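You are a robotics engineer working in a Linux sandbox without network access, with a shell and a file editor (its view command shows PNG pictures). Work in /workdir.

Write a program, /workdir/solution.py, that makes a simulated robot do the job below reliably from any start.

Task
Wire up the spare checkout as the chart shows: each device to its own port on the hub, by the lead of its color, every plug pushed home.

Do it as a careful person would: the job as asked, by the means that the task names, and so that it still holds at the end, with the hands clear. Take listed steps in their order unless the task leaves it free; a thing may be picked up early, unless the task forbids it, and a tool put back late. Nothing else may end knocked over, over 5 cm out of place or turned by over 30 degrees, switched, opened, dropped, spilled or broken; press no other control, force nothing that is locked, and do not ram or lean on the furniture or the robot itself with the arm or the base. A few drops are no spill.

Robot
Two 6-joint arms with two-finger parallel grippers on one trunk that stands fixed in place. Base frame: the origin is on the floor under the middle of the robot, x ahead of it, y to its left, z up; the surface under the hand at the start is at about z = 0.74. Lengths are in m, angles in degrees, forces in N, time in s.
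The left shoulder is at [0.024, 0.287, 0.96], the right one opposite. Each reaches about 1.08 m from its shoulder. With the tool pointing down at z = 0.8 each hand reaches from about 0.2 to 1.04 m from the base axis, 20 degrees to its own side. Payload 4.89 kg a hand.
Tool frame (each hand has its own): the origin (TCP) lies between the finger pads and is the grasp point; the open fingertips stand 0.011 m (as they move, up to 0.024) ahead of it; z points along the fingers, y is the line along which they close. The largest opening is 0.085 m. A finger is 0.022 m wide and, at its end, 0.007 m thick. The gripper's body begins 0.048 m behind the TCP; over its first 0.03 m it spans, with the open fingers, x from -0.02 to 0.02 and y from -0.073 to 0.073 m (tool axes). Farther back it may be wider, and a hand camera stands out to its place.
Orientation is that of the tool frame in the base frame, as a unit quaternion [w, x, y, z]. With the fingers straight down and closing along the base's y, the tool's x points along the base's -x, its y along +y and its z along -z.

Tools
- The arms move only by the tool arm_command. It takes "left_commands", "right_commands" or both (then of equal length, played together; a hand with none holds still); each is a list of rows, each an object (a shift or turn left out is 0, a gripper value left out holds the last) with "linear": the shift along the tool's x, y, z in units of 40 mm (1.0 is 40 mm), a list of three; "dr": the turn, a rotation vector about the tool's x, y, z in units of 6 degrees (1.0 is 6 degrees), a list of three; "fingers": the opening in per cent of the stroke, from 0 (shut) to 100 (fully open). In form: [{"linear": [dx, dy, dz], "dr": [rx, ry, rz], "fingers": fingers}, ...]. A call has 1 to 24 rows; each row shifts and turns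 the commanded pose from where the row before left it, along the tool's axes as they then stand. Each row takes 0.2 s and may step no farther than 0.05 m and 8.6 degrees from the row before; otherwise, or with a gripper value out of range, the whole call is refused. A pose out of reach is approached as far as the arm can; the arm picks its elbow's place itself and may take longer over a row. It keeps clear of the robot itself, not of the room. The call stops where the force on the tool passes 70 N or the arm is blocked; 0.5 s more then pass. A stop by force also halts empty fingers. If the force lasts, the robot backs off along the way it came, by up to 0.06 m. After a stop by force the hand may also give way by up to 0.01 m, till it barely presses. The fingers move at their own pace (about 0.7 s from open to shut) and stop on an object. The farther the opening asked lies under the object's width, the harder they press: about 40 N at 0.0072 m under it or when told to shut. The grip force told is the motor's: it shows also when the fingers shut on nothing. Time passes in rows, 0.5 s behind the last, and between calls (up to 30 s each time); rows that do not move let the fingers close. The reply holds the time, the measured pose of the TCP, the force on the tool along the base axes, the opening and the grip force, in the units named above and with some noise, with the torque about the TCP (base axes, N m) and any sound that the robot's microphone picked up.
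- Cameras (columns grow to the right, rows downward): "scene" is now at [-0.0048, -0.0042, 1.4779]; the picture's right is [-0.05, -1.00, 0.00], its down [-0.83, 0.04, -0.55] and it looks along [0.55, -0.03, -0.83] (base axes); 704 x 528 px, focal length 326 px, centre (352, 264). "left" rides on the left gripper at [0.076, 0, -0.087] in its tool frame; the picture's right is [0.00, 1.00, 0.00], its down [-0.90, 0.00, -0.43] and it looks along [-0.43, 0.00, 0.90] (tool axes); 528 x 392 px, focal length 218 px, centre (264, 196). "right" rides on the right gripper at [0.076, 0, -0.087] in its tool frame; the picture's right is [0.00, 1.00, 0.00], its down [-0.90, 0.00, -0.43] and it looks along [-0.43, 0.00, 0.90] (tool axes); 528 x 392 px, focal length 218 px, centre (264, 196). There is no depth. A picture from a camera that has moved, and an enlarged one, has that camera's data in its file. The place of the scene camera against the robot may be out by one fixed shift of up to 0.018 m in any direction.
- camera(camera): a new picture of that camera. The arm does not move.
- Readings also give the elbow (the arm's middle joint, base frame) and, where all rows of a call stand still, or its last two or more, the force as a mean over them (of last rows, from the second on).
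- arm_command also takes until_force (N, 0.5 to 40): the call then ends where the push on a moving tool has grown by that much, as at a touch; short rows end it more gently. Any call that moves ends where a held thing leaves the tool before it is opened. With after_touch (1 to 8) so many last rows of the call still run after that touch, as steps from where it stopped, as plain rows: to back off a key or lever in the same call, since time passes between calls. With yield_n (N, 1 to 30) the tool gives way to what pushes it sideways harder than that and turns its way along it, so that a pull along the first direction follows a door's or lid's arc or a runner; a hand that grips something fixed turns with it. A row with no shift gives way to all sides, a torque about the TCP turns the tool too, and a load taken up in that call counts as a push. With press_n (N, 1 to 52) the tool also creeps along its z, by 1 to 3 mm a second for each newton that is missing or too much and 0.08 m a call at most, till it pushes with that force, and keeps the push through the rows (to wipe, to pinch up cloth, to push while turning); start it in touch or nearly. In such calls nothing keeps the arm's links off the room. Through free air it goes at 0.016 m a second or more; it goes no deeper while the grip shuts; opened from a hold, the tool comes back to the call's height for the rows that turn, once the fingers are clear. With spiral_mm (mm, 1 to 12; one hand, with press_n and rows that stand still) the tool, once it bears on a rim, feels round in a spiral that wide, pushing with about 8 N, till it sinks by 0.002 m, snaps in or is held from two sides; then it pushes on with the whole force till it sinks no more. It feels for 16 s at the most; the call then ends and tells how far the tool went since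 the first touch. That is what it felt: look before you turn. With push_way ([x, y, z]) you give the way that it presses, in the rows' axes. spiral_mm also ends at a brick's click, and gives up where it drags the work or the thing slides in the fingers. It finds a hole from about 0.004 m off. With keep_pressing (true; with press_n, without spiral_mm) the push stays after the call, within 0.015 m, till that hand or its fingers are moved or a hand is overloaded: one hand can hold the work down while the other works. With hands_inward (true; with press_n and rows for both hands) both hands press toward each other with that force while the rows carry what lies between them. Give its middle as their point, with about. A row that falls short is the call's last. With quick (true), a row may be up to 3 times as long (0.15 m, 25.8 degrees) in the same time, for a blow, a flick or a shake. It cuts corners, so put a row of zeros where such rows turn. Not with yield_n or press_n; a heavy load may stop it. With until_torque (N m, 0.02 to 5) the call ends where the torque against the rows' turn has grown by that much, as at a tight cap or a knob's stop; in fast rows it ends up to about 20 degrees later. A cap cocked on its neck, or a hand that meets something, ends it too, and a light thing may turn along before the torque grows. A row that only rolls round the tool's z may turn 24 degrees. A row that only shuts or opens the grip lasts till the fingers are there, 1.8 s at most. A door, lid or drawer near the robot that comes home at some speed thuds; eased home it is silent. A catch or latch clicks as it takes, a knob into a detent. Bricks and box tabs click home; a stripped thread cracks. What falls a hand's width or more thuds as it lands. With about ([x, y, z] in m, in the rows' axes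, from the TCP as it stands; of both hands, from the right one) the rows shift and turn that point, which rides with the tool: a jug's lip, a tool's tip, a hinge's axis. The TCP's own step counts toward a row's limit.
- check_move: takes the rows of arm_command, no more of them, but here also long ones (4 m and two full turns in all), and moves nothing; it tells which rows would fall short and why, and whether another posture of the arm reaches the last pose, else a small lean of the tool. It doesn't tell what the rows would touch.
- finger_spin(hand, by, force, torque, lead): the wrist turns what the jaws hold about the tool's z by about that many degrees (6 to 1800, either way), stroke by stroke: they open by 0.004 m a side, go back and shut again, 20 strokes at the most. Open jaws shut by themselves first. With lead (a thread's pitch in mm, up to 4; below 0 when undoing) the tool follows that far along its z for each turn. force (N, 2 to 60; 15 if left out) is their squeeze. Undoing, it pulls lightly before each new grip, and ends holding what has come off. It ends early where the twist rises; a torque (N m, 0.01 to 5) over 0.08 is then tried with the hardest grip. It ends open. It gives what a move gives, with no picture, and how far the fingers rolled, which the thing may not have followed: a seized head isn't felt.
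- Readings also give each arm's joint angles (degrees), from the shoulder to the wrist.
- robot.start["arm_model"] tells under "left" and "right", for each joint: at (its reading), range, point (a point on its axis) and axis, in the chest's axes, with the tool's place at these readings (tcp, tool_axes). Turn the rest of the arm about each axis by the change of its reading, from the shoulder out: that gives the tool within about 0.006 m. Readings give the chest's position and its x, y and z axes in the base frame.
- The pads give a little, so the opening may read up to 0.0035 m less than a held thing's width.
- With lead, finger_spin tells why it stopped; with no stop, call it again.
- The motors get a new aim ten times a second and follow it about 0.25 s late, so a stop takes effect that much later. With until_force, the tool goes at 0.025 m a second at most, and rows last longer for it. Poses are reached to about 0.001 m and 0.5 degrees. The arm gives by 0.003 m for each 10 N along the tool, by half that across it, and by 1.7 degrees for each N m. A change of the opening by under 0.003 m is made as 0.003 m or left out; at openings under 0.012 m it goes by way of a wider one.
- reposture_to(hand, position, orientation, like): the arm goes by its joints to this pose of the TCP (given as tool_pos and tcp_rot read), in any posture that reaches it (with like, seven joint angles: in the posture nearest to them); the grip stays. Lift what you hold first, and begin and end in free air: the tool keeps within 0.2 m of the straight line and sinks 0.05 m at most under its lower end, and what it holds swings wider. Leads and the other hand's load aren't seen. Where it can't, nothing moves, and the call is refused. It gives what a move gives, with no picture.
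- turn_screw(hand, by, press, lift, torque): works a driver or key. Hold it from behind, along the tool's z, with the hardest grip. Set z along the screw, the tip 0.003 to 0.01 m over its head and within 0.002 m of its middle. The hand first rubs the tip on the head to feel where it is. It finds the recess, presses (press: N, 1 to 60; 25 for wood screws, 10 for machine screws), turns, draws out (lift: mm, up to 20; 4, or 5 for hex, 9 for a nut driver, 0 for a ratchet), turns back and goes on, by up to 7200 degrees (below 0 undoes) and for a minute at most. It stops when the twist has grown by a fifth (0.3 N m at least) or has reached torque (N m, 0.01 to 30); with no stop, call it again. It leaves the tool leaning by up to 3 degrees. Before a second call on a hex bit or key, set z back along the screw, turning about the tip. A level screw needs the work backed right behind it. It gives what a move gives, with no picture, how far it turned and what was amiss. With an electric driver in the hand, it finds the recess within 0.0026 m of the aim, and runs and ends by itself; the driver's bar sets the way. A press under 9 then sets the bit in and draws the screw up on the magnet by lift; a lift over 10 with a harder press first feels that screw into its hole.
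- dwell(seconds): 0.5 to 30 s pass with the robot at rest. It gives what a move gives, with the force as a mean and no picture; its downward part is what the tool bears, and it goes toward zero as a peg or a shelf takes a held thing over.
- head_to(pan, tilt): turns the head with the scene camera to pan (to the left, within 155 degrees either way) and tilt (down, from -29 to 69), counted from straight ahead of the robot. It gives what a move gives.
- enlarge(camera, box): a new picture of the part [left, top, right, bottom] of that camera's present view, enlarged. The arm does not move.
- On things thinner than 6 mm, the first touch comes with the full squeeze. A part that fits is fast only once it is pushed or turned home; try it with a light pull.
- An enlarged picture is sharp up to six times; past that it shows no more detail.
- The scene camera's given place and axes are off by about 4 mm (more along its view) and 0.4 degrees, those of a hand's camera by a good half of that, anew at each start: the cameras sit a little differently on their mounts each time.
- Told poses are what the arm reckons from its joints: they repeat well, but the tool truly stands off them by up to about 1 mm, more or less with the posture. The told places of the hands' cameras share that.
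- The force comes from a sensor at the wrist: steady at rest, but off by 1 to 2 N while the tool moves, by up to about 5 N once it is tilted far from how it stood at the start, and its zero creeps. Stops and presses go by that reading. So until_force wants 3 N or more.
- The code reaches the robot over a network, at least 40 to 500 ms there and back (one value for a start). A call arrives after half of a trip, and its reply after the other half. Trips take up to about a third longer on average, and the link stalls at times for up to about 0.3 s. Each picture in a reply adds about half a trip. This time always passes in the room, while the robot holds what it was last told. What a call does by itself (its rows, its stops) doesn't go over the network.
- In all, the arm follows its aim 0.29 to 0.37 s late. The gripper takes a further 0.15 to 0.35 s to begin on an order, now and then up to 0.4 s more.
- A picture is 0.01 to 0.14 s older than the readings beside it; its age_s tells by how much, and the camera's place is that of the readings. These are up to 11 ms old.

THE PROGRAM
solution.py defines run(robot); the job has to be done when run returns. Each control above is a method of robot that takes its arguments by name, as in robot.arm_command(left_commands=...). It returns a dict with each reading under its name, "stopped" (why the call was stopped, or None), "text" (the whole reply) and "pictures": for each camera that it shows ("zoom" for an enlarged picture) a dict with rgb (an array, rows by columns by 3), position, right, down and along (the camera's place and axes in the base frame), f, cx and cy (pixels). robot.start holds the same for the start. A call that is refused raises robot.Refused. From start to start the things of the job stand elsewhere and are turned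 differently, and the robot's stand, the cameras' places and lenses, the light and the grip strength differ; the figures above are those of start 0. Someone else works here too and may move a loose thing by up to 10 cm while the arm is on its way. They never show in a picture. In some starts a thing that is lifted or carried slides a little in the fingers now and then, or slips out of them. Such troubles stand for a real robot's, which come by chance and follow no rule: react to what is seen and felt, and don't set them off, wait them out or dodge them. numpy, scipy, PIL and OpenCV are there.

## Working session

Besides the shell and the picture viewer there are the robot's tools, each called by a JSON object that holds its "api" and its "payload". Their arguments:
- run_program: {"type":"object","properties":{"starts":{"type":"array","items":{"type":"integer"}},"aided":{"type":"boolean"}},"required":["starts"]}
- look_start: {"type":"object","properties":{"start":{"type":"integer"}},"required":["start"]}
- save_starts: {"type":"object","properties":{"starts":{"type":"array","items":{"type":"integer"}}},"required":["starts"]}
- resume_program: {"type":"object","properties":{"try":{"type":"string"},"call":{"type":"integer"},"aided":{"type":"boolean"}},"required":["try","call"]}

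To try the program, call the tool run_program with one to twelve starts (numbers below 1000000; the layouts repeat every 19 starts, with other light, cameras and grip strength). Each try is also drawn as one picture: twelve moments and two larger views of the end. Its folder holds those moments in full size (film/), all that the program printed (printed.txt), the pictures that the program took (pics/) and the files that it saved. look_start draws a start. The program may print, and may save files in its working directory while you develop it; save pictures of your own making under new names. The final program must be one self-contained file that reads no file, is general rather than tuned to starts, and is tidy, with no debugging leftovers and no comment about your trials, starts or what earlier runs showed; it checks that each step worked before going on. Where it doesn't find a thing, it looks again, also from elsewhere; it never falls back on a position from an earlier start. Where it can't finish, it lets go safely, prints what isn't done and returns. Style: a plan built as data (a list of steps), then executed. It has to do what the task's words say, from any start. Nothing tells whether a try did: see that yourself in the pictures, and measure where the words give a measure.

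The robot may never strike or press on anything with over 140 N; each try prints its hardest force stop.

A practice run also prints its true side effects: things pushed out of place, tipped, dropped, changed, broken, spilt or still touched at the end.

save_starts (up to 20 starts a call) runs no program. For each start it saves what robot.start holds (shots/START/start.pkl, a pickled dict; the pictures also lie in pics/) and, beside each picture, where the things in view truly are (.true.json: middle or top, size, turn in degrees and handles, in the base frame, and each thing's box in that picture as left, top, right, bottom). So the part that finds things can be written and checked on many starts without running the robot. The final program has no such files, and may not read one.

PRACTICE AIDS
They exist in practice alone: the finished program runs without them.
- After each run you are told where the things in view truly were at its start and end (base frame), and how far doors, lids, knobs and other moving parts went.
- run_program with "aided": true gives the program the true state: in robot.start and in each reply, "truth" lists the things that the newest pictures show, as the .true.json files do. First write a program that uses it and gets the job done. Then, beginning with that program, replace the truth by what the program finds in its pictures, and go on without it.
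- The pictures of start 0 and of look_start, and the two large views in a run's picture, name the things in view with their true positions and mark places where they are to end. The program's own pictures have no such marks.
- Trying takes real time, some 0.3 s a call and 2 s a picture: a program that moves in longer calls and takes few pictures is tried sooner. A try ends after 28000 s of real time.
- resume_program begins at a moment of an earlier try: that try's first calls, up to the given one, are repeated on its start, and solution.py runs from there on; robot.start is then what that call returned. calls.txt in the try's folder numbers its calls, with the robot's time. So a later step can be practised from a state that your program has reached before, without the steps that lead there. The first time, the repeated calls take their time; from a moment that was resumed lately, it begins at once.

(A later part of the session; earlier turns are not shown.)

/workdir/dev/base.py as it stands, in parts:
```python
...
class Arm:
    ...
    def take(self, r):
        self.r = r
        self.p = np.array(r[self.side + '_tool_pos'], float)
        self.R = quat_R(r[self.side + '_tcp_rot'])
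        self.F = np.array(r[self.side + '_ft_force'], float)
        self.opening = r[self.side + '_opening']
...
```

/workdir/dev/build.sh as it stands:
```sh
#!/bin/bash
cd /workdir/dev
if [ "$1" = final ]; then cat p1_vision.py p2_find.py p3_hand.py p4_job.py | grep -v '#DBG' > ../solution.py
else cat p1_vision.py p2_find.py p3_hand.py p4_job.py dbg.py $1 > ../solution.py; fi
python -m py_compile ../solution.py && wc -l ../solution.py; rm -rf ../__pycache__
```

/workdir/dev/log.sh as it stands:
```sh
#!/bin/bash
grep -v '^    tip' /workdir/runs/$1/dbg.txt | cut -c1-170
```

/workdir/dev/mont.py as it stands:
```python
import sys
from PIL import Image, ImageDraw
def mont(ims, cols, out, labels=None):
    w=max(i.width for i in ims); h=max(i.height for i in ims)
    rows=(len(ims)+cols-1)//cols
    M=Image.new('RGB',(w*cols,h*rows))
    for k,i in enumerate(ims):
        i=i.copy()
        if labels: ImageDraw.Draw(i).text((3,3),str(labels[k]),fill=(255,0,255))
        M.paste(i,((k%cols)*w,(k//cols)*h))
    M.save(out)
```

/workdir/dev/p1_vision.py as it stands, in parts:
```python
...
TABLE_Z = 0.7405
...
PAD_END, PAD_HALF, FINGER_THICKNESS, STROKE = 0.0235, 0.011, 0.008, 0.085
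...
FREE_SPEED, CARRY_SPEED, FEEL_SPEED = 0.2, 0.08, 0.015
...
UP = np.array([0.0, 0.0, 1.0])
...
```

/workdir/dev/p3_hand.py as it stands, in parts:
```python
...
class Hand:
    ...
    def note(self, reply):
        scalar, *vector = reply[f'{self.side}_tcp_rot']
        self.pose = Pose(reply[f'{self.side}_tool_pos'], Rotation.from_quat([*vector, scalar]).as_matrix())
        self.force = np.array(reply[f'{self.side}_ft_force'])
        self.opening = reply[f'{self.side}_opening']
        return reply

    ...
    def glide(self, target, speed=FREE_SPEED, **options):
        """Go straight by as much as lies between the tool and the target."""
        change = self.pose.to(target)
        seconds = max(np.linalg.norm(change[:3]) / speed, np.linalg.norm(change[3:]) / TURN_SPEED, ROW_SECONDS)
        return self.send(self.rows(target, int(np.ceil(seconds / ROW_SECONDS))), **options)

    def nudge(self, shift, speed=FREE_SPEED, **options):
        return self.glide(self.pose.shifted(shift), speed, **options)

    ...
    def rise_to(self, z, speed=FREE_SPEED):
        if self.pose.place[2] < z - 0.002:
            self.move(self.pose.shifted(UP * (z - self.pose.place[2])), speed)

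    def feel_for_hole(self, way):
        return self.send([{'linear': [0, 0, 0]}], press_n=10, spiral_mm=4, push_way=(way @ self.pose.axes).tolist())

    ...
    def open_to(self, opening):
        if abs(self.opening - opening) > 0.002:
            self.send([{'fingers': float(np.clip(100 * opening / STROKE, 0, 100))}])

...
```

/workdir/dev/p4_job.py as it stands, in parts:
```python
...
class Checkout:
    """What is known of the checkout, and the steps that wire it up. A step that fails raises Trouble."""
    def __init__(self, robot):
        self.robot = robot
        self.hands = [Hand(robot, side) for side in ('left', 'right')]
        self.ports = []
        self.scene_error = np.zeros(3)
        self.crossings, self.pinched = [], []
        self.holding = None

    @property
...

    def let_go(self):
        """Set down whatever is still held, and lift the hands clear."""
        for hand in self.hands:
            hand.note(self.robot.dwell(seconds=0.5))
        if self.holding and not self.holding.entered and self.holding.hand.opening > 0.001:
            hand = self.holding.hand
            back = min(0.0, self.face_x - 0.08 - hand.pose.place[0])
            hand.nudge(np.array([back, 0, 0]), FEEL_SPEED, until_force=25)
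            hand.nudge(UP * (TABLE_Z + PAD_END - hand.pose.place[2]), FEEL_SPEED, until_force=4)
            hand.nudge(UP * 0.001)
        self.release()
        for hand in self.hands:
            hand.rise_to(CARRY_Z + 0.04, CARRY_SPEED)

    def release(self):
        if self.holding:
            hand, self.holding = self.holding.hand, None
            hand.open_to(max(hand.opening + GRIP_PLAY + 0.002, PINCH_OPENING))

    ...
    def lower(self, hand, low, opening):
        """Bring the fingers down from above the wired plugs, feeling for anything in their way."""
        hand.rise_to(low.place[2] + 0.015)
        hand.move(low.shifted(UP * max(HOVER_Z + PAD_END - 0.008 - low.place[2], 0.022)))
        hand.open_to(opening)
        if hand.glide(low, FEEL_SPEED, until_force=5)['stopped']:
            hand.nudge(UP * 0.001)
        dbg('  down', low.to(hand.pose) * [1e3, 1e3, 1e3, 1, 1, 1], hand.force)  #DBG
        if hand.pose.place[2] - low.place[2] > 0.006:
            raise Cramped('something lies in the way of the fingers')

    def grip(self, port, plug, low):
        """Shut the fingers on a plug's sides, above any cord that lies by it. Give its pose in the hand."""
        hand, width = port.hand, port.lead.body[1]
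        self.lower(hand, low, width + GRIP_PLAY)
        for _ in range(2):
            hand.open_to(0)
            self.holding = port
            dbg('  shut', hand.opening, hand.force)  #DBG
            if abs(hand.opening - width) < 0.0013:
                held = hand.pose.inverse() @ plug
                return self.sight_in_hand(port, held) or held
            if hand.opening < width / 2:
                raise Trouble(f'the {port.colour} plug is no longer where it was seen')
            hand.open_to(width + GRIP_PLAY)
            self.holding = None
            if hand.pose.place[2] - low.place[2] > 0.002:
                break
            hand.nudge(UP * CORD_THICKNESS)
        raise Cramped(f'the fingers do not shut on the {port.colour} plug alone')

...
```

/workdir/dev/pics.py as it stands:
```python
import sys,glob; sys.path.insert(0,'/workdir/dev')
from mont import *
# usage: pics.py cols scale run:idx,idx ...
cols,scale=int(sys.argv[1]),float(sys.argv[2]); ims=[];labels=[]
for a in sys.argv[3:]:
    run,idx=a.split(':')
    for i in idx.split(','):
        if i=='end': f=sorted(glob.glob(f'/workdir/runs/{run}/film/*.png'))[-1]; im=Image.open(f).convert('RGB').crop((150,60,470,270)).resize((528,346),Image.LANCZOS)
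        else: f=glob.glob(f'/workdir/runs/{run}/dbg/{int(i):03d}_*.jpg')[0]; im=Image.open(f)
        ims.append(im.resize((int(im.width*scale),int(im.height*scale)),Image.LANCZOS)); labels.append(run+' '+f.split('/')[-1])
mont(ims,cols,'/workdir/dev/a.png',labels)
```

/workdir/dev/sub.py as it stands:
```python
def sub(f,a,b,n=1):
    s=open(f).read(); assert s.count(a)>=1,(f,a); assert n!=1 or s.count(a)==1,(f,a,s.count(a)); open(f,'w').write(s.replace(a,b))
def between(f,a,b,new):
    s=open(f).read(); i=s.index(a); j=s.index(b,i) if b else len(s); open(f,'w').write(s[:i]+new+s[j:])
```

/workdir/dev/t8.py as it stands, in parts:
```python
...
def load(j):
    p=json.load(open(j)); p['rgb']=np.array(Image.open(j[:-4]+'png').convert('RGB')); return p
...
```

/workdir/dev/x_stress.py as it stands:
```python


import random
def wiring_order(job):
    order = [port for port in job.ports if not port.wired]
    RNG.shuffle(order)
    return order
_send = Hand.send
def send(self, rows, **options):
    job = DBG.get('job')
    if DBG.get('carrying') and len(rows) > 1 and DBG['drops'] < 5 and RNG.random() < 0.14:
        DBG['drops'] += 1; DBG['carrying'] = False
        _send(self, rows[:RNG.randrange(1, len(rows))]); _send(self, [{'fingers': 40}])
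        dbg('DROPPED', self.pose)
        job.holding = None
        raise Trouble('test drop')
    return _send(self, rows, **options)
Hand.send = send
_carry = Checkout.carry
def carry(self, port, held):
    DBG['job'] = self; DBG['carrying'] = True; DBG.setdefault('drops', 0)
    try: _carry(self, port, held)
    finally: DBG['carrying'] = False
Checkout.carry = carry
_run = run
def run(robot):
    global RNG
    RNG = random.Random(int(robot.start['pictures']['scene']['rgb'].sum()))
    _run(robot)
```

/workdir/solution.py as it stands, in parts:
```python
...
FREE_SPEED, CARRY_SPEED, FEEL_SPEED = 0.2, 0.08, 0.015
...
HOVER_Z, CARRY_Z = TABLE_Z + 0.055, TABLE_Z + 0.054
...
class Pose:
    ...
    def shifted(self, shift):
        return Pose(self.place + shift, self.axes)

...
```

{"api": "run_program", "payload": {"starts": [81,5,24,15,34,25,11,16]}}

```text
start 81: the program ran to its end; ended at 907 s after 668 calls; force stops 0; side effects: none; picture: runs/020_start81/film.png
truly, at the start (base frame, m): green lead middle [0.366, 0.143, 0.743]; green plug middle [0.455, 0.064, 0.746], turned -105.0 degrees; green plug middle [0.483, 0.165, 0.746], turned -105.0 degrees; blue lead middle [0.309, -0.014, 0.743]; blue plug middle [0.379, -0.111, 0.746], turned -118.0 degrees; blue plug middle [0.428, -0.019, 0.746], turned -118.0 degrees; yellow lead middle [0.386, -0.055, 0.748]; yellow plug middle [0.503, -0.043, 0.747], turned -110.0 degrees; yellow plug middle [0.467, -0.141, 0.747], turned -110.0 degrees; red lead middle [0.365, -0.243, 0.743]; red plug middle [0.479, -0.206, 0.746], turned -98.0 degrees; red plug middle [0.465, -0.309, 0.746], turned -98.0 degrees; wiring chart middle [0.807, 0.06, 0.873], turned -96.0 degrees; gumball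 refill jar middle [0.828, 0.41, 0.815], turned -102.0 degrees; globe middle [0.548, 0.505, 0.788], turned 90.0 degrees
truly, at the end (base frame, m): green lead middle [0.438, 0.156, 0.755]; green plug middle [0.532, 0.049, 0.772], turned -90.0 degrees; green plug middle [0.532, 0.265, 0.772], turned -90.0 degrees; blue lead middle [0.429, 0.07, 0.754]; blue plug middle [0.532, 0.003, 0.772], turned -90.0 degrees; blue plug middle [0.532, 0.146, 0.771], turned -89.0 degrees; yellow lead middle [0.446, -0.08, 0.757]; yellow plug middle [0.534, -0.042, 0.772], turned -90.0 degrees; yellow plug middle [0.534, -0.187, 0.772], turned -91.0 degrees; red lead middle [0.437, -0.195, 0.755]; red plug middle [0.532, -0.089, 0.772], turned -90.0 degrees; red plug middle [0.532, -0.303, 0.772], turned -91.0 degrees; machine lid middle [0.398, 0.48, 0.755], turned 90.0 degrees; globe middle [0.548, 0.505, 0.788], turned 90.0 degrees; lock knob middle [0.463, 0.61, 0.75], turned 90.0 degrees; sealing ring middle [0.343, 0.615, 0.746], turned 90.0 degrees
connect: another cord lies on the blue plug
connect: something lies in the way of the fingers
connect: another cord lies on the blue plug
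connect: test drop
connect: something lies in the way of the fingers
connect: test drop
connect: test drop
Done: all eight plugs are home.

start 5: the program ran to its end; ended at 746 s after 615 calls; force stops 0; side effects: none; picture: runs/020_start5/film.png
truly, at the start (base frame, m): green lead middle [0.366, 0.143, 0.743]; green plug middle [0.455, 0.064, 0.746], turned -105.0 degrees; green plug middle [0.483, 0.164, 0.746], turned -105.0 degrees; blue lead middle [0.309, -0.014, 0.743]; blue plug middle [0.379, -0.111, 0.746], turned -118.0 degrees; blue plug middle [0.428, -0.019, 0.746], turned -118.0 degrees; yellow lead middle [0.386, -0.055, 0.748]; yellow plug middle [0.503, -0.043, 0.747], turned -110.0 degrees; yellow plug middle [0.467, -0.141, 0.747], turned -110.0 degrees; red lead middle [0.365, -0.243, 0.743]; red plug middle [0.478, -0.206, 0.746], turned -98.0 degrees; red plug middle [0.464, -0.309, 0.746], turned -98.0 degrees; wiring chart middle [0.807, 0.059, 0.873], turned -96.0 degrees; globe middle [0.548, 0.505, 0.788], turned 90.0 degrees; gumball refill jar middle [0.828, 0.41, 0.815], turned -102.0 degrees; machine lid middle [0.398, 0.48, 0.755], turned 90.0 degrees
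truly, at the end (base frame, m): green lead middle [0.44, 0.15, 0.754]; green plug middle [0.532, 0.049, 0.772], turned -90.0 degrees; green plug middle [0.532, 0.265, 0.772], turned -89.0 degrees; blue lead middle [0.436, 0.046, 0.755]; blue plug middle [0.532, 0.003, 0.772], turned -90.0 degrees; blue plug middle [0.531, 0.144, 0.771], turned -86.0 degrees; yellow lead middle [0.432, -0.123, 0.76]; yellow plug middle [0.534, -0.043, 0.772], turned -90.0 degrees; yellow plug middle [0.534, -0.188, 0.772], turned -91.0 degrees; red lead middle [0.437, -0.196, 0.754]; red plug middle [0.532, -0.089, 0.771], turned -89.0 degrees; red plug middle [0.532, -0.303, 0.772], turned -91.0 degrees; machine lid middle [0.398, 0.48, 0.755], turned 90.0 degrees; globe middle [0.548, 0.505, 0.788], turned 90.0 degrees; lock knob middle [0.463, 0.61, 0.75], turned 90.0 degrees; sealing ring middle [0.343, 0.615, 0.746], turned 90.0 degrees
connect: test drop
connect: test drop
connect: test drop
connect: test drop
connect: another cord is caught in the fingers with the yellow plug
connect: test drop
Done: all eight plugs are home.

start 24: the program ran to its end; ended at 1057 s after 705 calls; force stops 0; side effects: none; picture: runs/020_start24/film.png
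truly, at the start (base frame, m): green lead middle [0.366, 0.143, 0.743]; green plug middle [0.455, 0.064, 0.746], turned -105.0 degrees; green plug middle [0.483, 0.165, 0.746], turned -105.0 degrees; blue lead middle [0.309, -0.014, 0.743]; blue plug middle [0.379, -0.111, 0.746], turned -118.0 degrees; blue plug middle [0.428, -0.019, 0.746], turned -118.0 degrees; yellow lead middle [0.386, -0.055, 0.748]; yellow plug middle [0.503, -0.043, 0.747], turned -110.0 degrees; yellow plug middle [0.467, -0.141, 0.747], turned -110.0 degrees; red lead middle [0.365, -0.243, 0.743]; red plug middle [0.479, -0.206, 0.746], turned -98.0 degrees; red plug middle [0.465, -0.309, 0.746], turned -98.0 degrees; wiring chart middle [0.807, 0.06, 0.873], turned -96.0 degrees
truly, at the end (base frame, m): green lead middle [0.438, 0.158, 0.755]; green plug middle [0.532, 0.049, 0.772], turned -90.0 degrees; green plug middle [0.532, 0.265, 0.772], turned -90.0 degrees; blue lead middle [0.429, 0.073, 0.753]; blue plug middle [0.532, 0.003, 0.772], turned -90.0 degrees; blue plug middle [0.532, 0.146, 0.771], turned -89.0 degrees; yellow lead middle [0.499, -0.093, 0.769]; yellow plug middle [0.534, -0.043, 0.772], turned -90.0 degrees; yellow plug middle [0.535, -0.188, 0.772], turned -90.0 degrees; red lead middle [0.437, -0.196, 0.756]; red plug middle [0.532, -0.089, 0.772], turned -90.0 degrees; red plug middle [0.533, -0.302, 0.772], turned -90.0 degrees; machine lid middle [0.398, 0.48, 0.755], turned 90.0 degrees; globe middle [0.548, 0.505, 0.788], turned 90.0 degrees; lock knob middle [0.463, 0.61, 0.75], turned 90.0 degrees; sealing ring middle [0.343, 0.615, 0.746], turned 90.0 degrees
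connect: test drop
connect: something lies in the way of the fingers
connect: test drop
connect: test drop
connect: the hand has no room at the yellow plug
connect: test drop
connect: the hand has no room at the yellow plug
connect: test drop
Done: all eight plugs are home.

start 15: the program ran to its end; ended at 745 s after 535 calls; force stops 0; side effects: none; picture: runs/020_start15/film.png
truly, at the start (base frame, m): green lead middle [0.362, 0.195, 0.744]; green plug middle [0.48, 0.183, 0.746], turned -71.0 degrees; green plug middle [0.446, 0.281, 0.746], turned -69.0 degrees; blue lead middle [0.344, 0.128, 0.743]; blue plug middle [0.41, 0.029, 0.746], turned -121.0 degrees; blue plug middle [0.464, 0.117, 0.746], turned -119.0 degrees; yellow lead middle [0.358, -0.099, 0.743]; yellow plug middle [0.477, -0.08, 0.747], turned -107.0 degrees; yellow plug middle [0.447, -0.18, 0.747], turned -107.0 degrees; red lead middle [0.374, -0.261, 0.743]; red plug middle [0.493, -0.26, 0.746], turned -115.0 degrees; red plug middle [0.449, -0.354, 0.746], turned -115.0 degrees; gumball refill jar middle [0.828, 0.41, 0.815], turned -102.0 degrees; globe middle [0.548, 0.505, 0.788], turned 90.0 degrees; wiring chart middle [0.795, -0.069, 0.873], turned -95.0 degrees; center rod middle [0.583, 0.625, 0.799], turned 90.0 degrees
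truly, at the end (base frame, m): green lead middle [0.437, 0.156, 0.757]; green plug middle [0.532, 0.049, 0.772], turned -90.0 degrees; green plug middle [0.532, 0.265, 0.772], turned -90.0 degrees; blue lead middle [0.429, 0.075, 0.755]; blue plug middle [0.532, 0.003, 0.772], turned -90.0 degrees; blue plug middle [0.532, 0.146, 0.772], turned -90.0 degrees; yellow lead middle [0.429, -0.114, 0.755]; yellow plug middle [0.534, -0.043, 0.772], turned -90.0 degrees; yellow plug middle [0.535, -0.188, 0.772], turned -90.0 degrees; red lead middle [0.437, -0.196, 0.758]; red plug middle [0.532, -0.089, 0.772], turned -89.0 degrees; red plug middle [0.533, -0.303, 0.772], turned -91.0 degrees; machine lid middle [0.398, 0.48, 0.755], turned 90.0 degrees; globe middle [0.548, 0.505, 0.788], turned 90.0 degrees; lock knob middle [0.463, 0.61, 0.75], turned 90.0 degrees; sealing ring middle [0.343, 0.615, 0.746], turned 90.0 degrees
connect: test drop
connect: test drop
connect: the hand has no room at the green plug
Done: all eight plugs are home.

start 34: the program ran to its end; ended at 747 s after 583 calls; force stops 1, the hardest at 70 N; side effects: none; picture: runs/020_start34/film.png
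truly, at the start (base frame, m): green lead middle [0.362, 0.194, 0.744]; green plug middle [0.48, 0.183, 0.746], turned -71.0 degrees; green plug middle [0.446, 0.281, 0.746], turned -69.0 degrees; blue lead middle [0.344, 0.128, 0.743]; blue plug middle [0.41, 0.029, 0.746], turned -121.0 degrees; blue plug middle [0.464, 0.117, 0.746], turned -119.0 degrees; yellow lead middle [0.358, -0.099, 0.743]; yellow plug middle [0.477, -0.08, 0.747], turned -107.0 degrees; yellow plug middle [0.447, -0.18, 0.747], turned -107.0 degrees; red lead middle [0.374, -0.261, 0.743]; red plug middle [0.493, -0.26, 0.746], turned -115.0 degrees; red plug middle [0.448, -0.354, 0.746], turned -115.0 degrees; wiring chart middle [0.795, -0.07, 0.873], turned -95.0 degrees; gumball refill jar middle [0.828, 0.41, 0.815], turned -102.0 degrees
truly, at the end (base frame, m): green lead middle [0.437, 0.156, 0.757]; green plug middle [0.532, 0.049, 0.772], turned -90.0 degrees; green plug middle [0.532, 0.265, 0.772], turned -90.0 degrees; blue lead middle [0.429, 0.075, 0.754]; blue plug middle [0.532, 0.003, 0.772], turned -90.0 degrees; blue plug middle [0.532, 0.146, 0.772], turned -90.0 degrees; yellow lead middle [0.429, -0.118, 0.755]; yellow plug middle [0.534, -0.043, 0.772], turned -90.0 degrees; yellow plug middle [0.534, -0.188, 0.772], turned -90.0 degrees; red lead middle [0.437, -0.196, 0.757]; red plug middle [0.532, -0.089, 0.772], turned -89.0 degrees; red plug middle [0.532, -0.303, 0.772], turned -90.0 degrees; globe middle [0.548, 0.505, 0.788], turned 90.0 degrees; machine lid middle [0.398, 0.48, 0.755], turned 90.0 degrees; lock knob middle [0.463, 0.61, 0.75], turned 90.0 degrees; sealing ring middle [0.343, 0.615, 0.746], turned 90.0 degrees
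connect: the hand has no room at the green plug
connect: the green plug is no longer where it was seen
connect: test drop
connect: another cord is caught in the fingers with the yellow plug
Done: all eight plugs are home.

start 25: the program ran to its end; ended at 758 s after 563 calls; force stops 0; side effects: none; picture: runs/020_start25/film.png
truly, at the start (base frame, m): green lead middle [0.298, 0.225, 0.743]; green plug middle [0.41, 0.185, 0.746], turned -84.0 degrees; green plug middle [0.399, 0.289, 0.746], turned -84.0 degrees; blue lead middle [0.371, 0.09, 0.743]; blue plug middle [0.472, 0.026, 0.746], turned -96.0 degrees; blue plug middle [0.483, 0.13, 0.746], turned -96.0 degrees; yellow lead middle [0.321, -0.043, 0.743]; yellow plug middle [0.397, 0.051, 0.747], turned -64.0 degrees; yellow plug middle [0.442, -0.043, 0.747], turned -64.0 degrees; red lead middle [0.267, -0.15, 0.742]; red plug middle [0.381, -0.117, 0.746], turned -100.0 degrees; red plug middle [0.364, -0.22, 0.746], turned -100.0 degrees; wiring chart middle [0.826, 0.059, 0.873], turned -89.0 degrees; gumball refill jar middle [0.828, 0.41, 0.815], turned -102.0 degrees; globe middle [0.548, 0.505, 0.788], turned 90.0 degrees
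truly, at the end (base frame, m): green lead middle [0.437, 0.157, 0.757]; green plug middle [0.532, 0.049, 0.772], turned -90.0 degrees; green plug middle [0.532, 0.265, 0.772], turned -90.0 degrees; blue lead middle [0.429, 0.072, 0.755]; blue plug middle [0.532, 0.003, 0.772], turned -90.0 degrees; blue plug middle [0.532, 0.146, 0.772], turned -90.0 degrees; yellow lead middle [0.429, -0.12, 0.756]; yellow plug middle [0.534, -0.043, 0.772], turned -90.0 degrees; yellow plug middle [0.534, -0.188, 0.772], turned -90.0 degrees; red lead middle [0.436, -0.198, 0.756]; red plug middle [0.531, -0.089, 0.771], turned -90.0 degrees; red plug middle [0.532, -0.303, 0.772], turned -90.0 degrees; machine lid middle [0.398, 0.48, 0.755], turned 90.0 degrees; globe middle [0.548, 0.505, 0.788], turned 90.0 degrees; lock knob middle [0.463, 0.61, 0.75], turned 90.0 degrees; sealing ring middle [0.343, 0.615, 0.746], turned 90.0 degrees
connect: test drop
connect: test drop
connect: test drop
connect: another cord lies on the yellow plug
Done: all eight plugs are home.

start 11: the program ran to its end; ended at 696 s after 523 calls; force stops 0; side effects: none; picture: runs/020_start11/film.png
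truly, at the start (base frame, m): green lead middle [0.322, 0.311, 0.743]; green plug middle [0.394, 0.216, 0.746], turned -117.0 degrees; green plug middle [0.441, 0.308, 0.746], turned -117.0 degrees; blue lead middle [0.291, 0.065, 0.743]; blue plug middle [0.403, 0.025, 0.746], turned -84.0 degrees; blue plug middle [0.392, 0.128, 0.746], turned -84.0 degrees; yellow lead middle [0.33, -0.2, 0.743]; yellow plug middle [0.429, -0.13, 0.747], turned -80.0 degrees; yellow plug middle [0.446, -0.233, 0.747], turned -80.0 degrees; red lead middle [0.256, -0.293, 0.744]; red plug middle [0.347, -0.216, 0.746], turned -76.0 degrees; red plug middle [0.373, -0.317, 0.746], turned -76.0 degrees; wiring chart middle [0.744, -0.099, 0.873], turned -92.0 degrees; gumball refill jar middle [0.778, 0.41, 0.815], turned -102.0 degrees; globe middle [0.498, 0.505, 0.788], turned 90.0 degrees
truly, at the end (base frame, m): green lead middle [0.387, 0.157, 0.758]; green plug middle [0.482, 0.049, 0.772], turned -90.0 degrees; green plug middle [0.482, 0.265, 0.772], turned -90.0 degrees; blue lead middle [0.379, 0.075, 0.755]; blue plug middle [0.482, 0.003, 0.772], turned -90.0 degrees; blue plug middle [0.482, 0.146, 0.772], turned -90.0 degrees; yellow lead middle [0.379, -0.115, 0.755]; yellow plug middle [0.484, -0.043, 0.772], turned -90.0 degrees; yellow plug middle [0.485, -0.188, 0.772], turned -90.0 degrees; red lead middle [0.387, -0.195, 0.757]; red plug middle [0.482, -0.089, 0.772], turned -90.0 degrees; red plug middle [0.483, -0.303, 0.772], turned -90.0 degrees; globe middle [0.498, 0.505, 0.788], turned 90.0 degrees; machine lid middle [0.348, 0.48, 0.755], turned 90.0 degrees; center rod middle [0.533, 0.625, 0.799], turned 90.0 degrees; lock knob middle [0.413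, 0.61, 0.75], turned 90.0 degrees
connect: test drop
connect: test drop
connect: test drop
connect: test drop
Done: all eight plugs are home.

start 16: the program ran to its end; ended at 655 s after 593 calls; force stops 0; side effects: none; picture: runs/020_start16/film.png
truly, at the start (base frame, m): green lead middle [0.311, 0.119, 0.744]; green plug middle [0.415, 0.049, 0.746], turned -101.0 degrees; green plug middle [0.419, 0.159, 0.746], turned -99.0 degrees; blue lead middle [0.377, 0.027, 0.743]; blue plug middle [0.494, 0.006, 0.746], turned -75.0 degrees; blue plug middle [0.467, 0.106, 0.746], turned -76.0 degrees; yellow lead middle [0.337, -0.089, 0.743]; yellow plug middle [0.447, -0.039, 0.747], turned -91.0 degrees; yellow plug middle [0.445, -0.143, 0.747], turned -91.0 degrees; red lead middle [0.354, -0.316, 0.743]; red plug middle [0.447, -0.241, 0.746], turned -77.0 degrees; red plug middle [0.47, -0.343, 0.746], turned -77.0 degrees; wiring chart middle [0.82, 0.062, 0.873], turned -88.0 degrees; globe middle [0.548, 0.505, 0.788], turned 90.0 degrees; gumball refill jar middle [0.828, 0.41, 0.815], turned -102.0 degrees; machine lid middle [0.398, 0.48, 0.755], turned 90.0 degrees
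truly, at the end (base frame, m): green lead middle [0.437, 0.156, 0.758]; green plug middle [0.532, 0.049, 0.772], turned -90.0 degrees; green plug middle [0.532, 0.265, 0.772], turned -89.0 degrees; blue lead middle [0.429, 0.077, 0.755]; blue plug middle [0.532, 0.003, 0.772], turned -90.0 degrees; blue plug middle [0.532, 0.146, 0.772], turned -90.0 degrees; yellow lead middle [0.429, -0.117, 0.755]; yellow plug middle [0.534, -0.043, 0.772], turned -90.0 degrees; yellow plug middle [0.535, -0.188, 0.772], turned -90.0 degrees; red lead middle [0.437, -0.195, 0.758]; red plug middle [0.532, -0.089, 0.772], turned -90.0 degrees; red plug middle [0.533, -0.303, 0.772], turned -90.0 degrees; machine lid middle [0.398, 0.48, 0.755], turned 90.0 degrees; globe middle [0.548, 0.505, 0.788], turned 90.0 degrees; lock knob middle [0.463, 0.61, 0.75], turned 90.0 degrees; sealing ring middle [0.343, 0.615, 0.746], turned 90.0 degrees
connect: test drop
connect: test drop
connect: test drop
connect: test drop
connect: test drop
Done: all eight plugs are home.
```

```bash
cd /workdir; grep -n 'stopped' runs/020_start34/dbg.txt | cut -c1-260; dev/log.sh 020_start34 | grep -n -A32 'no room at the green' | cut -c1-200 | head -70
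```

```text
177:  stopped: stopped in row 16 (left hand): the force on the tool changed by as much as was asked; the commanded pose now l [377.7 153.7 764.4 | 179.9 -0.2 131.3] [-0.10 0.40 0.20]
180:  stopped: stopped in row 6 (left hand): the force on the tool changed by as much as was asked; the commanded pose now li [341.3 279.8 764.3 | -179.8 0.2 131.4] [0.30 -0.10 0.00]
185:  stopped: stopped in row 15 (left hand): the force on the tool changed by as much as was asked; the commanded pose now l [421.4 148.3 769.4 | -179.9 5.4 109.2] [0.30 0.30 2.00]
231:  stopped: stopped in row 15 (right hand): the force on the tool changed by as much as was asked; the commanded pose now  [471.4 -79.5 769.7 | 179.9 14.9 171.1] [1.00 0.20 2.50]
237:  stopped: stopped in row 1 (right hand): the force on the tool passed its limit at 70 N (the readings are from after the [468.4 -79.3 774.8 | -179.5 15.3 171.6] [-2.40 0.20 2.40]
102:TROUBLE the hand has no room at the green plug
103-STEP draw_out the green port of the hub 1
104- <38>
105-  loose green (([527.1 168.2 746.5 | 0.0 0.0 22.5] 0.9597))
106-  spot [376.7 153.3 742.5 | 0.0 0.0 -48.5] 0.16 pull [-35.02 125.19 0.00] <39>
107-  stopped: stopped in row 16 (left hand): the force on the tool changed by as much as was asked; the commanded pose now l [377.7 153.7 764.4 | 179.9 -0.2 131.3] [-0.10 0.
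108-  down [-0.32 0.76 -1.50 -0.16 0.20 0.18] [0.00 0.10 -0.10]
109-  pinch 0.0021 [0.10 0.40 0.00]
110-  stopped: stopped in row 6 (left hand): the force on the tool changed by as much as was asked; the commanded pose now li [341.3 279.8 764.3 | -179.8 0.2 131.4] [0.30 -0.
111-STEP connect the green port of the hub 3
112- <40>
113-  loose green (([423.1 144.2 746.5 | 0.0 0.0 -67.5] 0.9321))
114-examine green [421.8 146.2 748.0 | -1.1 9.9 -71.1] 1 0 <41>
115-  stopped: stopped in row 15 (left hand): the force on the tool changed by as much as was asked; the commanded pose now l [421.4 148.3 769.4 | -179.9 5.4 109.2] [0.30 0.3
116-  down [0.27 -0.56 -3.96 0.07 -0.30 -0.23] [1.20 0.80 0.50]
117-  shut 0 [-0.20 1.00 3.60]
118-TROUBLE the green plug is no longer where it was seen
119-STEP connect the green port of the hub 2
120- <42>
121-  loose green (([436.1 118.2 746.5 | 0.0 0.0 -45.0] 0.9223))
122-examine green [434.9 118.9 746.5 | -0.8 4.2 -46.3] 1 0 <43>
123-  down [0.13 0.07 -1.20 -0.33 0.11 0.12] [0.50 0.70 1.90]
124-  shut 0.018 [0.40 0.80 0.40]
125-  in hand [-0.55 -0.37 1.00 1.10 -0.16 -0.49] 0.9855 <44>
126-DROPPED [496.5 49.8 803.8 | -179.7 14.4 -179.1]
127-TROUBLE test drop
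128-STEP connect the green port of the hub 1
129- <45>
130-  loose green (([506.1 58.2 746.5 | 0.0 0.0 -37.5] 0.9632))
131-examine green [504.7 58.1 745.3 | 0.8 0.2 -39.0] 1 0 <46>
132-  down [-1.06 0.13 -1.40 0.05 0.12 0.04] [0.90 1.30 0.60]
133-  shut 0.018 [0.70 1.30 0.70]
134-  in hand [-0.61 -0.07 0.96 -0.98 0.24 0.13] 0.9688 <47>
```

```bash
cd /workdir; sed -n 222,262p runs/020_start34/dbg.txt | cut -c1-230
```

```text
    ease [-13.60 0.97 -0.70] [525.6 49.1 795.4 | 179.9 21.4 179.9]
    ease [-6.40 0.29 -1.70] [525.5 49.1 795.2 | 180.0 21.8 179.9]
    ease [-6.50 0.29 -1.60] [525.5 49.1 795.2 | 180.0 21.8 179.9]
    ease [-3.40 -0.11 -2.00] [525.5 49.1 795.2 | 180.0 21.9 179.9]
  in port the green port of the hub [0.47 -0.01 -0.00 -0.26 0.16 0.19] 0.96 <49>
STEP connect the yellow port of the hub 4
 <50>
  loose yellow (([478.1 -81.0 747.5 | 0.0 0.0 -7.5] 0.951))
examine yellow [476.9 -80.4 746.4 | -0.1 -0.0 -8.8] 1 0 <51>
  stopped: stopped in row 15 (right hand): the force on the tool changed by as much as was asked; the commanded pose now  [471.4 -79.5 769.7 | 179.9 14.9 171.1] [1.00 0.20 2.50]
  down [-0.21 -0.03 -3.10 -0.10 0.19 0.07] [0.30 0.40 1.50]
  shut 0.0159 [0.00 0.00 1.00]
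  in hand [-0.28 -0.75 0.90 0.44 0.10 0.34] 0.8571 <52>
  covered 0.09328
TROUBLE another cord is caught in the fingers with the yellow plug
  stopped: stopped in row 1 (right hand): the force on the tool passed its limit at 70 N (the readings are from after the [468.4 -79.3 774.8 | -179.5 15.3 171.6] [-2.40 0.20 2.40]
STEP draw_out the yellow port of the hub 1
 <53>
  loose yellow (([481.1 -77.0 747.5 | 0.0 0.0 0.0] 0.9697))
  spot [417.1 -77.8 742.5 | 0.0 0.0 5.0] 0.064 pull [-63.99 -0.84 0.00] <54>
  down [0.06 0.24 -0.50 -0.13 0.34 -0.16] [0.10 -0.30 -0.10]
  pinch 0.0033 [0.40 -0.20 0.30]
STEP connect the yellow port of the hub 3
 <55>
  loose yellow (([426.1 -58.0 747.5 | 0.0 0.0 22.5] 0.843))
examine yellow [425.7 -56.5 746.6 | -0.4 0.0 24.0] 1 0 <56>
  down [0.77 0.59 0.88 -0.27 -0.35 0.02] [-0.10 0.10 0.70]
  shut 0.0159 [0.00 0.40 0.90]
  in hand [-0.84 0.11 1.02 0.52 0.51 -0.22] 1 <57>
  in hand [0.21 0.06 0.02 0.10 -0.20 0.10] 1 <58>
    tip [-5.09 -0.03 -0.02] [0.00 0.00 0.00]
    tip [-3.39 0.07 -0.32] [0.00 -0.10 -0.00]
    tip [-2.29 -0.13 -0.12] [-0.40 0.50 -0.00]
    tip [-0.39 -0.02 -0.42] [-0.10 -0.30 -0.10]
    tip [0.41 -0.22 0.18] [-0.80 0.10 1.40]
    tip [1.37 -0.42 0.21] [-3.70 -0.00 1.30]
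    tip [1.83 -0.06 0.14] [-5.40 0.30 1.70]
    tip [2.59 -0.12 0.17] [-6.60 0.20 2.10]
    tip [4.93 -0.16 0.25] [-4.80 0.70 1.80]
    tip [5.39 0.03 0.08] [-6.30 -0.90 0.40]
    tip [5.85 0.04 0.01] [-8.60 0.50 0.10]
```

```bash
cd /workdir; cat > dev/callof.py <<'E'
import pickle,glob,sys,numpy as np
from PIL import Image
run,idx=sys.argv[1],int(sys.argv[2])
p=pickle.load(open(f'/workdir/runs/{run}/dbg/{idx:03d}.pkl','rb'))[0]['rgb']
fs=sorted(glob.glob(f'/workdir/runs/{run}/pics/*_zoom.png'),key=lambda f:int(f.split('/')[-1].split('_')[0]))
calls=[l for l in open(f'/workdir/runs/{run}/calls.txt') if 'enlarge' in l]
for k,f in enumerate(fs):
    im=np.array(Image.open(f).convert('RGB'))
    if im.shape==p.shape and np.abs(im.astype(int)-p).mean()<0.5: print(f,calls[k])
E
python dev/callof.py 020_start34 52; N=$(python dev/callof.py 020_start34 52 | awk 'NF{print $2}'); sed -n "$((N-3)),$((N+9))p" runs/020_start34/calls.txt; python dev/pics.py 3 1 020_start34:51,52,53
cat > dev/x_probe.py <<'E'


def run(robot):
    job = Checkout(robot); hand = job.hands[1]
    def show(tag, r): print(tag, hand.pose.place * 1e3, hand.force, hand.opening, r['stopped'], r.get('heard'))
    for h in job.hands: r = h.note(robot.dwell(seconds=0.5))
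    show('dwell', r)
    back = min(0.0, 0.5477 - 0.08 - hand.pose.place[0])
    show('back', hand.nudge(np.array([back, 0, 0]), FEEL_SPEED, until_force=25))
    r = hand.nudge(UP * (TABLE_Z + PAD_END - hand.pose.place[2]), FEEL_SPEED, until_force=4); show('down', r); print(r['text'][:700])
    show('up', hand.nudge(UP * 0.001))
E
dev/build.sh x_probe.py
```

```text
/workdir/runs/020_start34/pics/471_zoom.png 425 542.8 s enlarge

422 539.7 s arm_command
423 541.4 s arm_command
424 542.6 s dwell
425 542.8 s enlarge
426 544.2 s dwell
427 545.4 s dwell
428 546.6 s arm_command
429 547.5 s arm_command
430 548.6 s arm_command
431 550.0 s arm_command
432 551.6 s arm_command
433 553.0 s arm_command
434 554.8 s arm_command
1205 ../solution.py
```

View /workdir/dev/a.png

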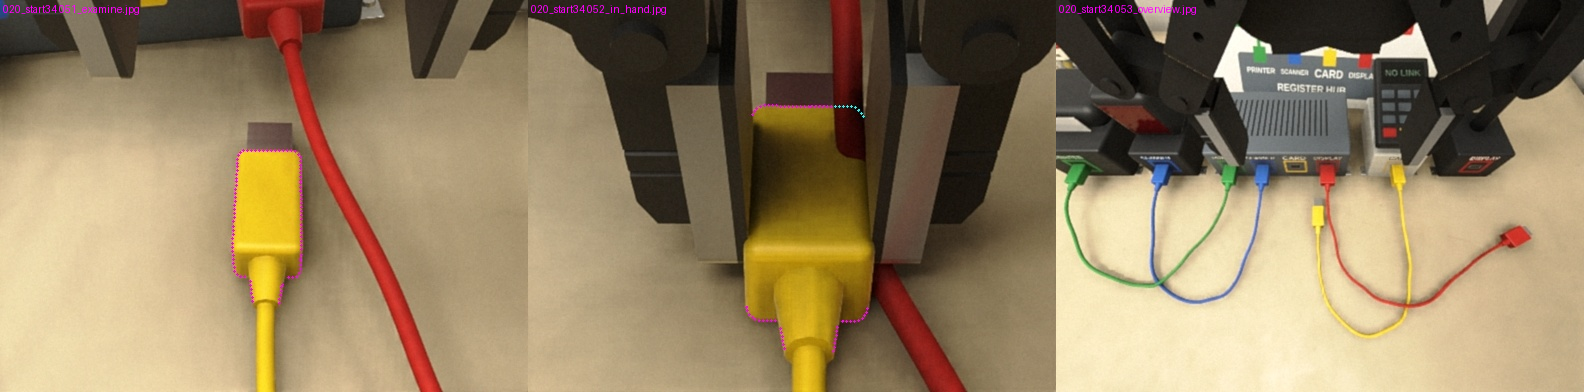

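{"api": "resume_program", "payload": {"try": "020_start34", "call": 425}}

```text
start 34: the program ran to its end; ended at 549 s after 5 calls; force stops 0; side effects: card plug a is still touched; display lead is still touched; picture: runs/021_start34/film.png
truly, at the start (base frame, m): green lead middle [0.362, 0.194, 0.744]; green plug middle [0.48, 0.183, 0.746], turned -71.0 degrees; green plug middle [0.446, 0.281, 0.746], turned -69.0 degrees; blue lead middle [0.344, 0.128, 0.743]; blue plug middle [0.41, 0.029, 0.746], turned -121.0 degrees; blue plug middle [0.464, 0.117, 0.746], turned -119.0 degrees; yellow lead middle [0.358, -0.099, 0.743]; yellow plug middle [0.477, -0.08, 0.747], turned -107.0 degrees; yellow plug middle [0.447, -0.18, 0.747], turned -107.0 degrees; red lead middle [0.374, -0.261, 0.743]; red plug middle [0.493, -0.26, 0.746], turned -115.0 degrees; red plug middle [0.448, -0.354, 0.746], turned -115.0 degrees; wiring chart middle [0.795, -0.07, 0.873], turned -95.0 degrees; gumball refill jar middle [0.828, 0.41, 0.815], turned -102.0 degrees
truly, at the end (base frame, m): green lead middle [0.437, 0.156, 0.757]; green plug middle [0.532, 0.049, 0.772], turned -90.0 degrees; green plug middle [0.532, 0.265, 0.772], turned -90.0 degrees; blue lead middle [0.429, 0.075, 0.754]; blue plug middle [0.532, 0.003, 0.772], turned -90.0 degrees; blue plug middle [0.532, 0.146, 0.772], turned -90.0 degrees; yellow lead middle [0.401, -0.143, 0.749]; yellow plug middle [0.477, -0.08, 0.747], turned -98.0 degrees; yellow plug middle [0.534, -0.188, 0.772], turned -90.0 degrees; red lead middle [0.418, -0.178, 0.747]; red plug middle [0.532, -0.089, 0.771], turned -90.0 degrees; red plug middle [0.451, -0.345, 0.746], turned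 -156.0 degrees; wiring chart middle [0.795, -0.07, 0.873], turned -95.0 degrees; machine lid middle [0.398, 0.48, 0.755], turned 90.0 degrees; globe middle [0.548, 0.505, 0.788], turned 90.0 degrees; lock knob middle [0.463, 0.61, 0.75], turned 90.0 degrees
dwell [470.9 -79.6 770.7] [-1.3  0.4  3.4] 0.0159 None None
back [468.6 -79.5 770.9] [ 4.1 -0.3  3.3] 0.0159 None None
down [468.6 -79.3 772.9] [1.6 0.2 5.1] 0.0165 stopped in row 2 (right hand): the force on the tool changed by as much as was asked; the commanded pose now lies on the row's line, as far along as the tool got None
time_s: 547.7
left_tool_pos: [0.4198, 0.3801, 1.0688]
left_tcp_rot: [0.002, -0.002, 1.0, -0.001]
left_ft_force: [0.3, -0.2, -0.1]
left_torque: [0.01, 0.05, -0.01]
left_opening: 0.0852
left_gripper_force: 0.1
left_joint angles: [-15.5, -21.3, 0.0, 117.9, 96.9, 89.8, -15.3]
left_elbow: [-0.0869, 0.372, 1.356]
right_tool_pos: [0.4686, -0.0793, 0.7729]
right_tcp_rot: [0.132, 0.072, 0.988, -0.012]
right_ft_force: [1.6, 0.2, 5.1]
right_torque: [-0.04, -0.06, 0.06]
right_opening: 0.0165
right_gripper_force: 52.9
right_joint angles: [29.7, 28.0, 0.0, 125.2, 165.1, 99.6, 37.0]
right_elbow: [0.2301, -0.3149, 1.335]
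right joints allow a turn about the tool's z of: [130.0, -210.0]
chest position: [-0.00
up [468.3 -78.9 773.9] [1.7 0.5 5.2] 0.0159 None None
```

```bash
cd /workdir/dev; python - <<'E'
from sub import *
f='p4_job.py'
between(f,"    def let_go(self):","    def release(self):",'''    def take(self, port):
        """Shut the fingers on the port's plug or cord, and note how high over the table the hand is to let it go."""
        port.hand.open_to(0)
        self.holding, self.set_down_z = port, min(port.hand.pose.place[2] + 0.001, TABLE_Z + PAD_END + 0.012)

    def let_go(self):
        """Set down whatever has been lifted and is still held, and lift the hands clear."""
        for hand in self.hands:
            hand.note(self.robot.dwell(seconds=0.5))
        if self.holding and not self.holding.entered:
            hand = self.holding.hand
            if hand.opening > 0.001 and hand.pose.place[2] > self.set_down_z + 0.003:
                back = min(0.0, self.face_x - 0.08 - hand.pose.place[0])
                hand.nudge(np.array([back, 0, 0]), FEEL_SPEED, until_force=25)
                hand.descend(hand.pose.shifted(UP * (self.set_down_z - hand.pose.place[2])))
        self.release()
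        for hand in self.hands:
            hand.rise_to(CARRY_Z + 0.04, CARRY_SPEED)

''')
sub(f,"""        if hand.glide(low, FEEL_SPEED, until_force=5)['stopped']:
            hand.nudge(UP * 0.001)
""","""        hand.descend(low)
""")
sub(f,"""            hand.open_to(0)
            self.holding = port
""","""            self.take(port)
""")
sub(f,"""        hand.open_to(0)
        self.holding = port
""","""        self.take(port)
""")
sub(f,"""        self.crossings, self.pinched = [], []
        self.holding = None
""","""        self.crossings, self.pinched = [], []
        self.holding, self.set_down_z = None, None
""")
sub('p3_hand.py',"""    def feel_for_hole(self, way):
""","""    def descend(self, target):
        \"\"\"Go down slowly to the target, or till something is touched.\"\"\"
        if self.glide(target, FEEL_SPEED, until_force=5)['stopped']:
            self.nudge(UP * 0.001)

    def feel_for_hole(self, way):
""")
E
./build.sh final; awk 'length>120' ../solution.py; grep -n "self.take(\|descend" ../solution.py; sed -n '/def take_turn/,/def has_room/p' ../solution.py; ./build.sh x_stress.py
```

```text
1141 ../solution.py
510:    def descend(self, target):
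640:                hand.descend(hand.pose.shifted(UP * (self.set_down_z - hand.pose.place[2])))
828:        hand.descend(low)
837:            self.take(port)
1013:        self.take(port)
    def take_turn(self, hand):
        """Park the other hand, and bring this one in from where it is parked."""
        for other in self.hands:
            if other is not hand:
                self.park(other)
        if hand.is_at(hand.rest):
            hand.move(leaning([self.face_x - 0.1, hand.rest.place[1] / 2, PARK_PLACE[2] - 0.07], 0))

    def take(self, port):
        """Shut the fingers on the port's plug or cord, and note how high over the table the hand is to let it go."""
        port.hand.open_to(0)
        self.holding, self.set_down_z = port, min(port.hand.pose.place[2] + 0.001, TABLE_Z + PAD_END + 0.012)

    def let_go(self):
        """Set down whatever has been lifted and is still held, and lift the hands clear."""
        for hand in self.hands:
            hand.note(self.robot.dwell(seconds=0.5))
        if self.holding and not self.holding.entered:
            hand = self.holding.hand
            if hand.opening > 0.001 and hand.pose.place[2] > self.set_down_z + 0.003:
                back = min(0.0, self.face_x - 0.08 - hand.pose.place[0])
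                hand.nudge(np.array([back, 0, 0]), FEEL_SPEED, until_force=25)
                hand.descend(hand.pose.shifted(UP * (self.set_down_z - hand.pose.place[2])))
        self.release()
        for hand in self.hands:
            hand.rise_to(CARRY_Z + 0.04, CARRY_SPEED)

    def release(self):
        if self.holding:
            hand, self.holding = self.holding.hand, None
            hand.open_to(max(hand.opening + GRIP_PLAY + 0.002, PINCH_OPENING))

    def has_room(self, tool, opening):
1230 ../solution.py
```

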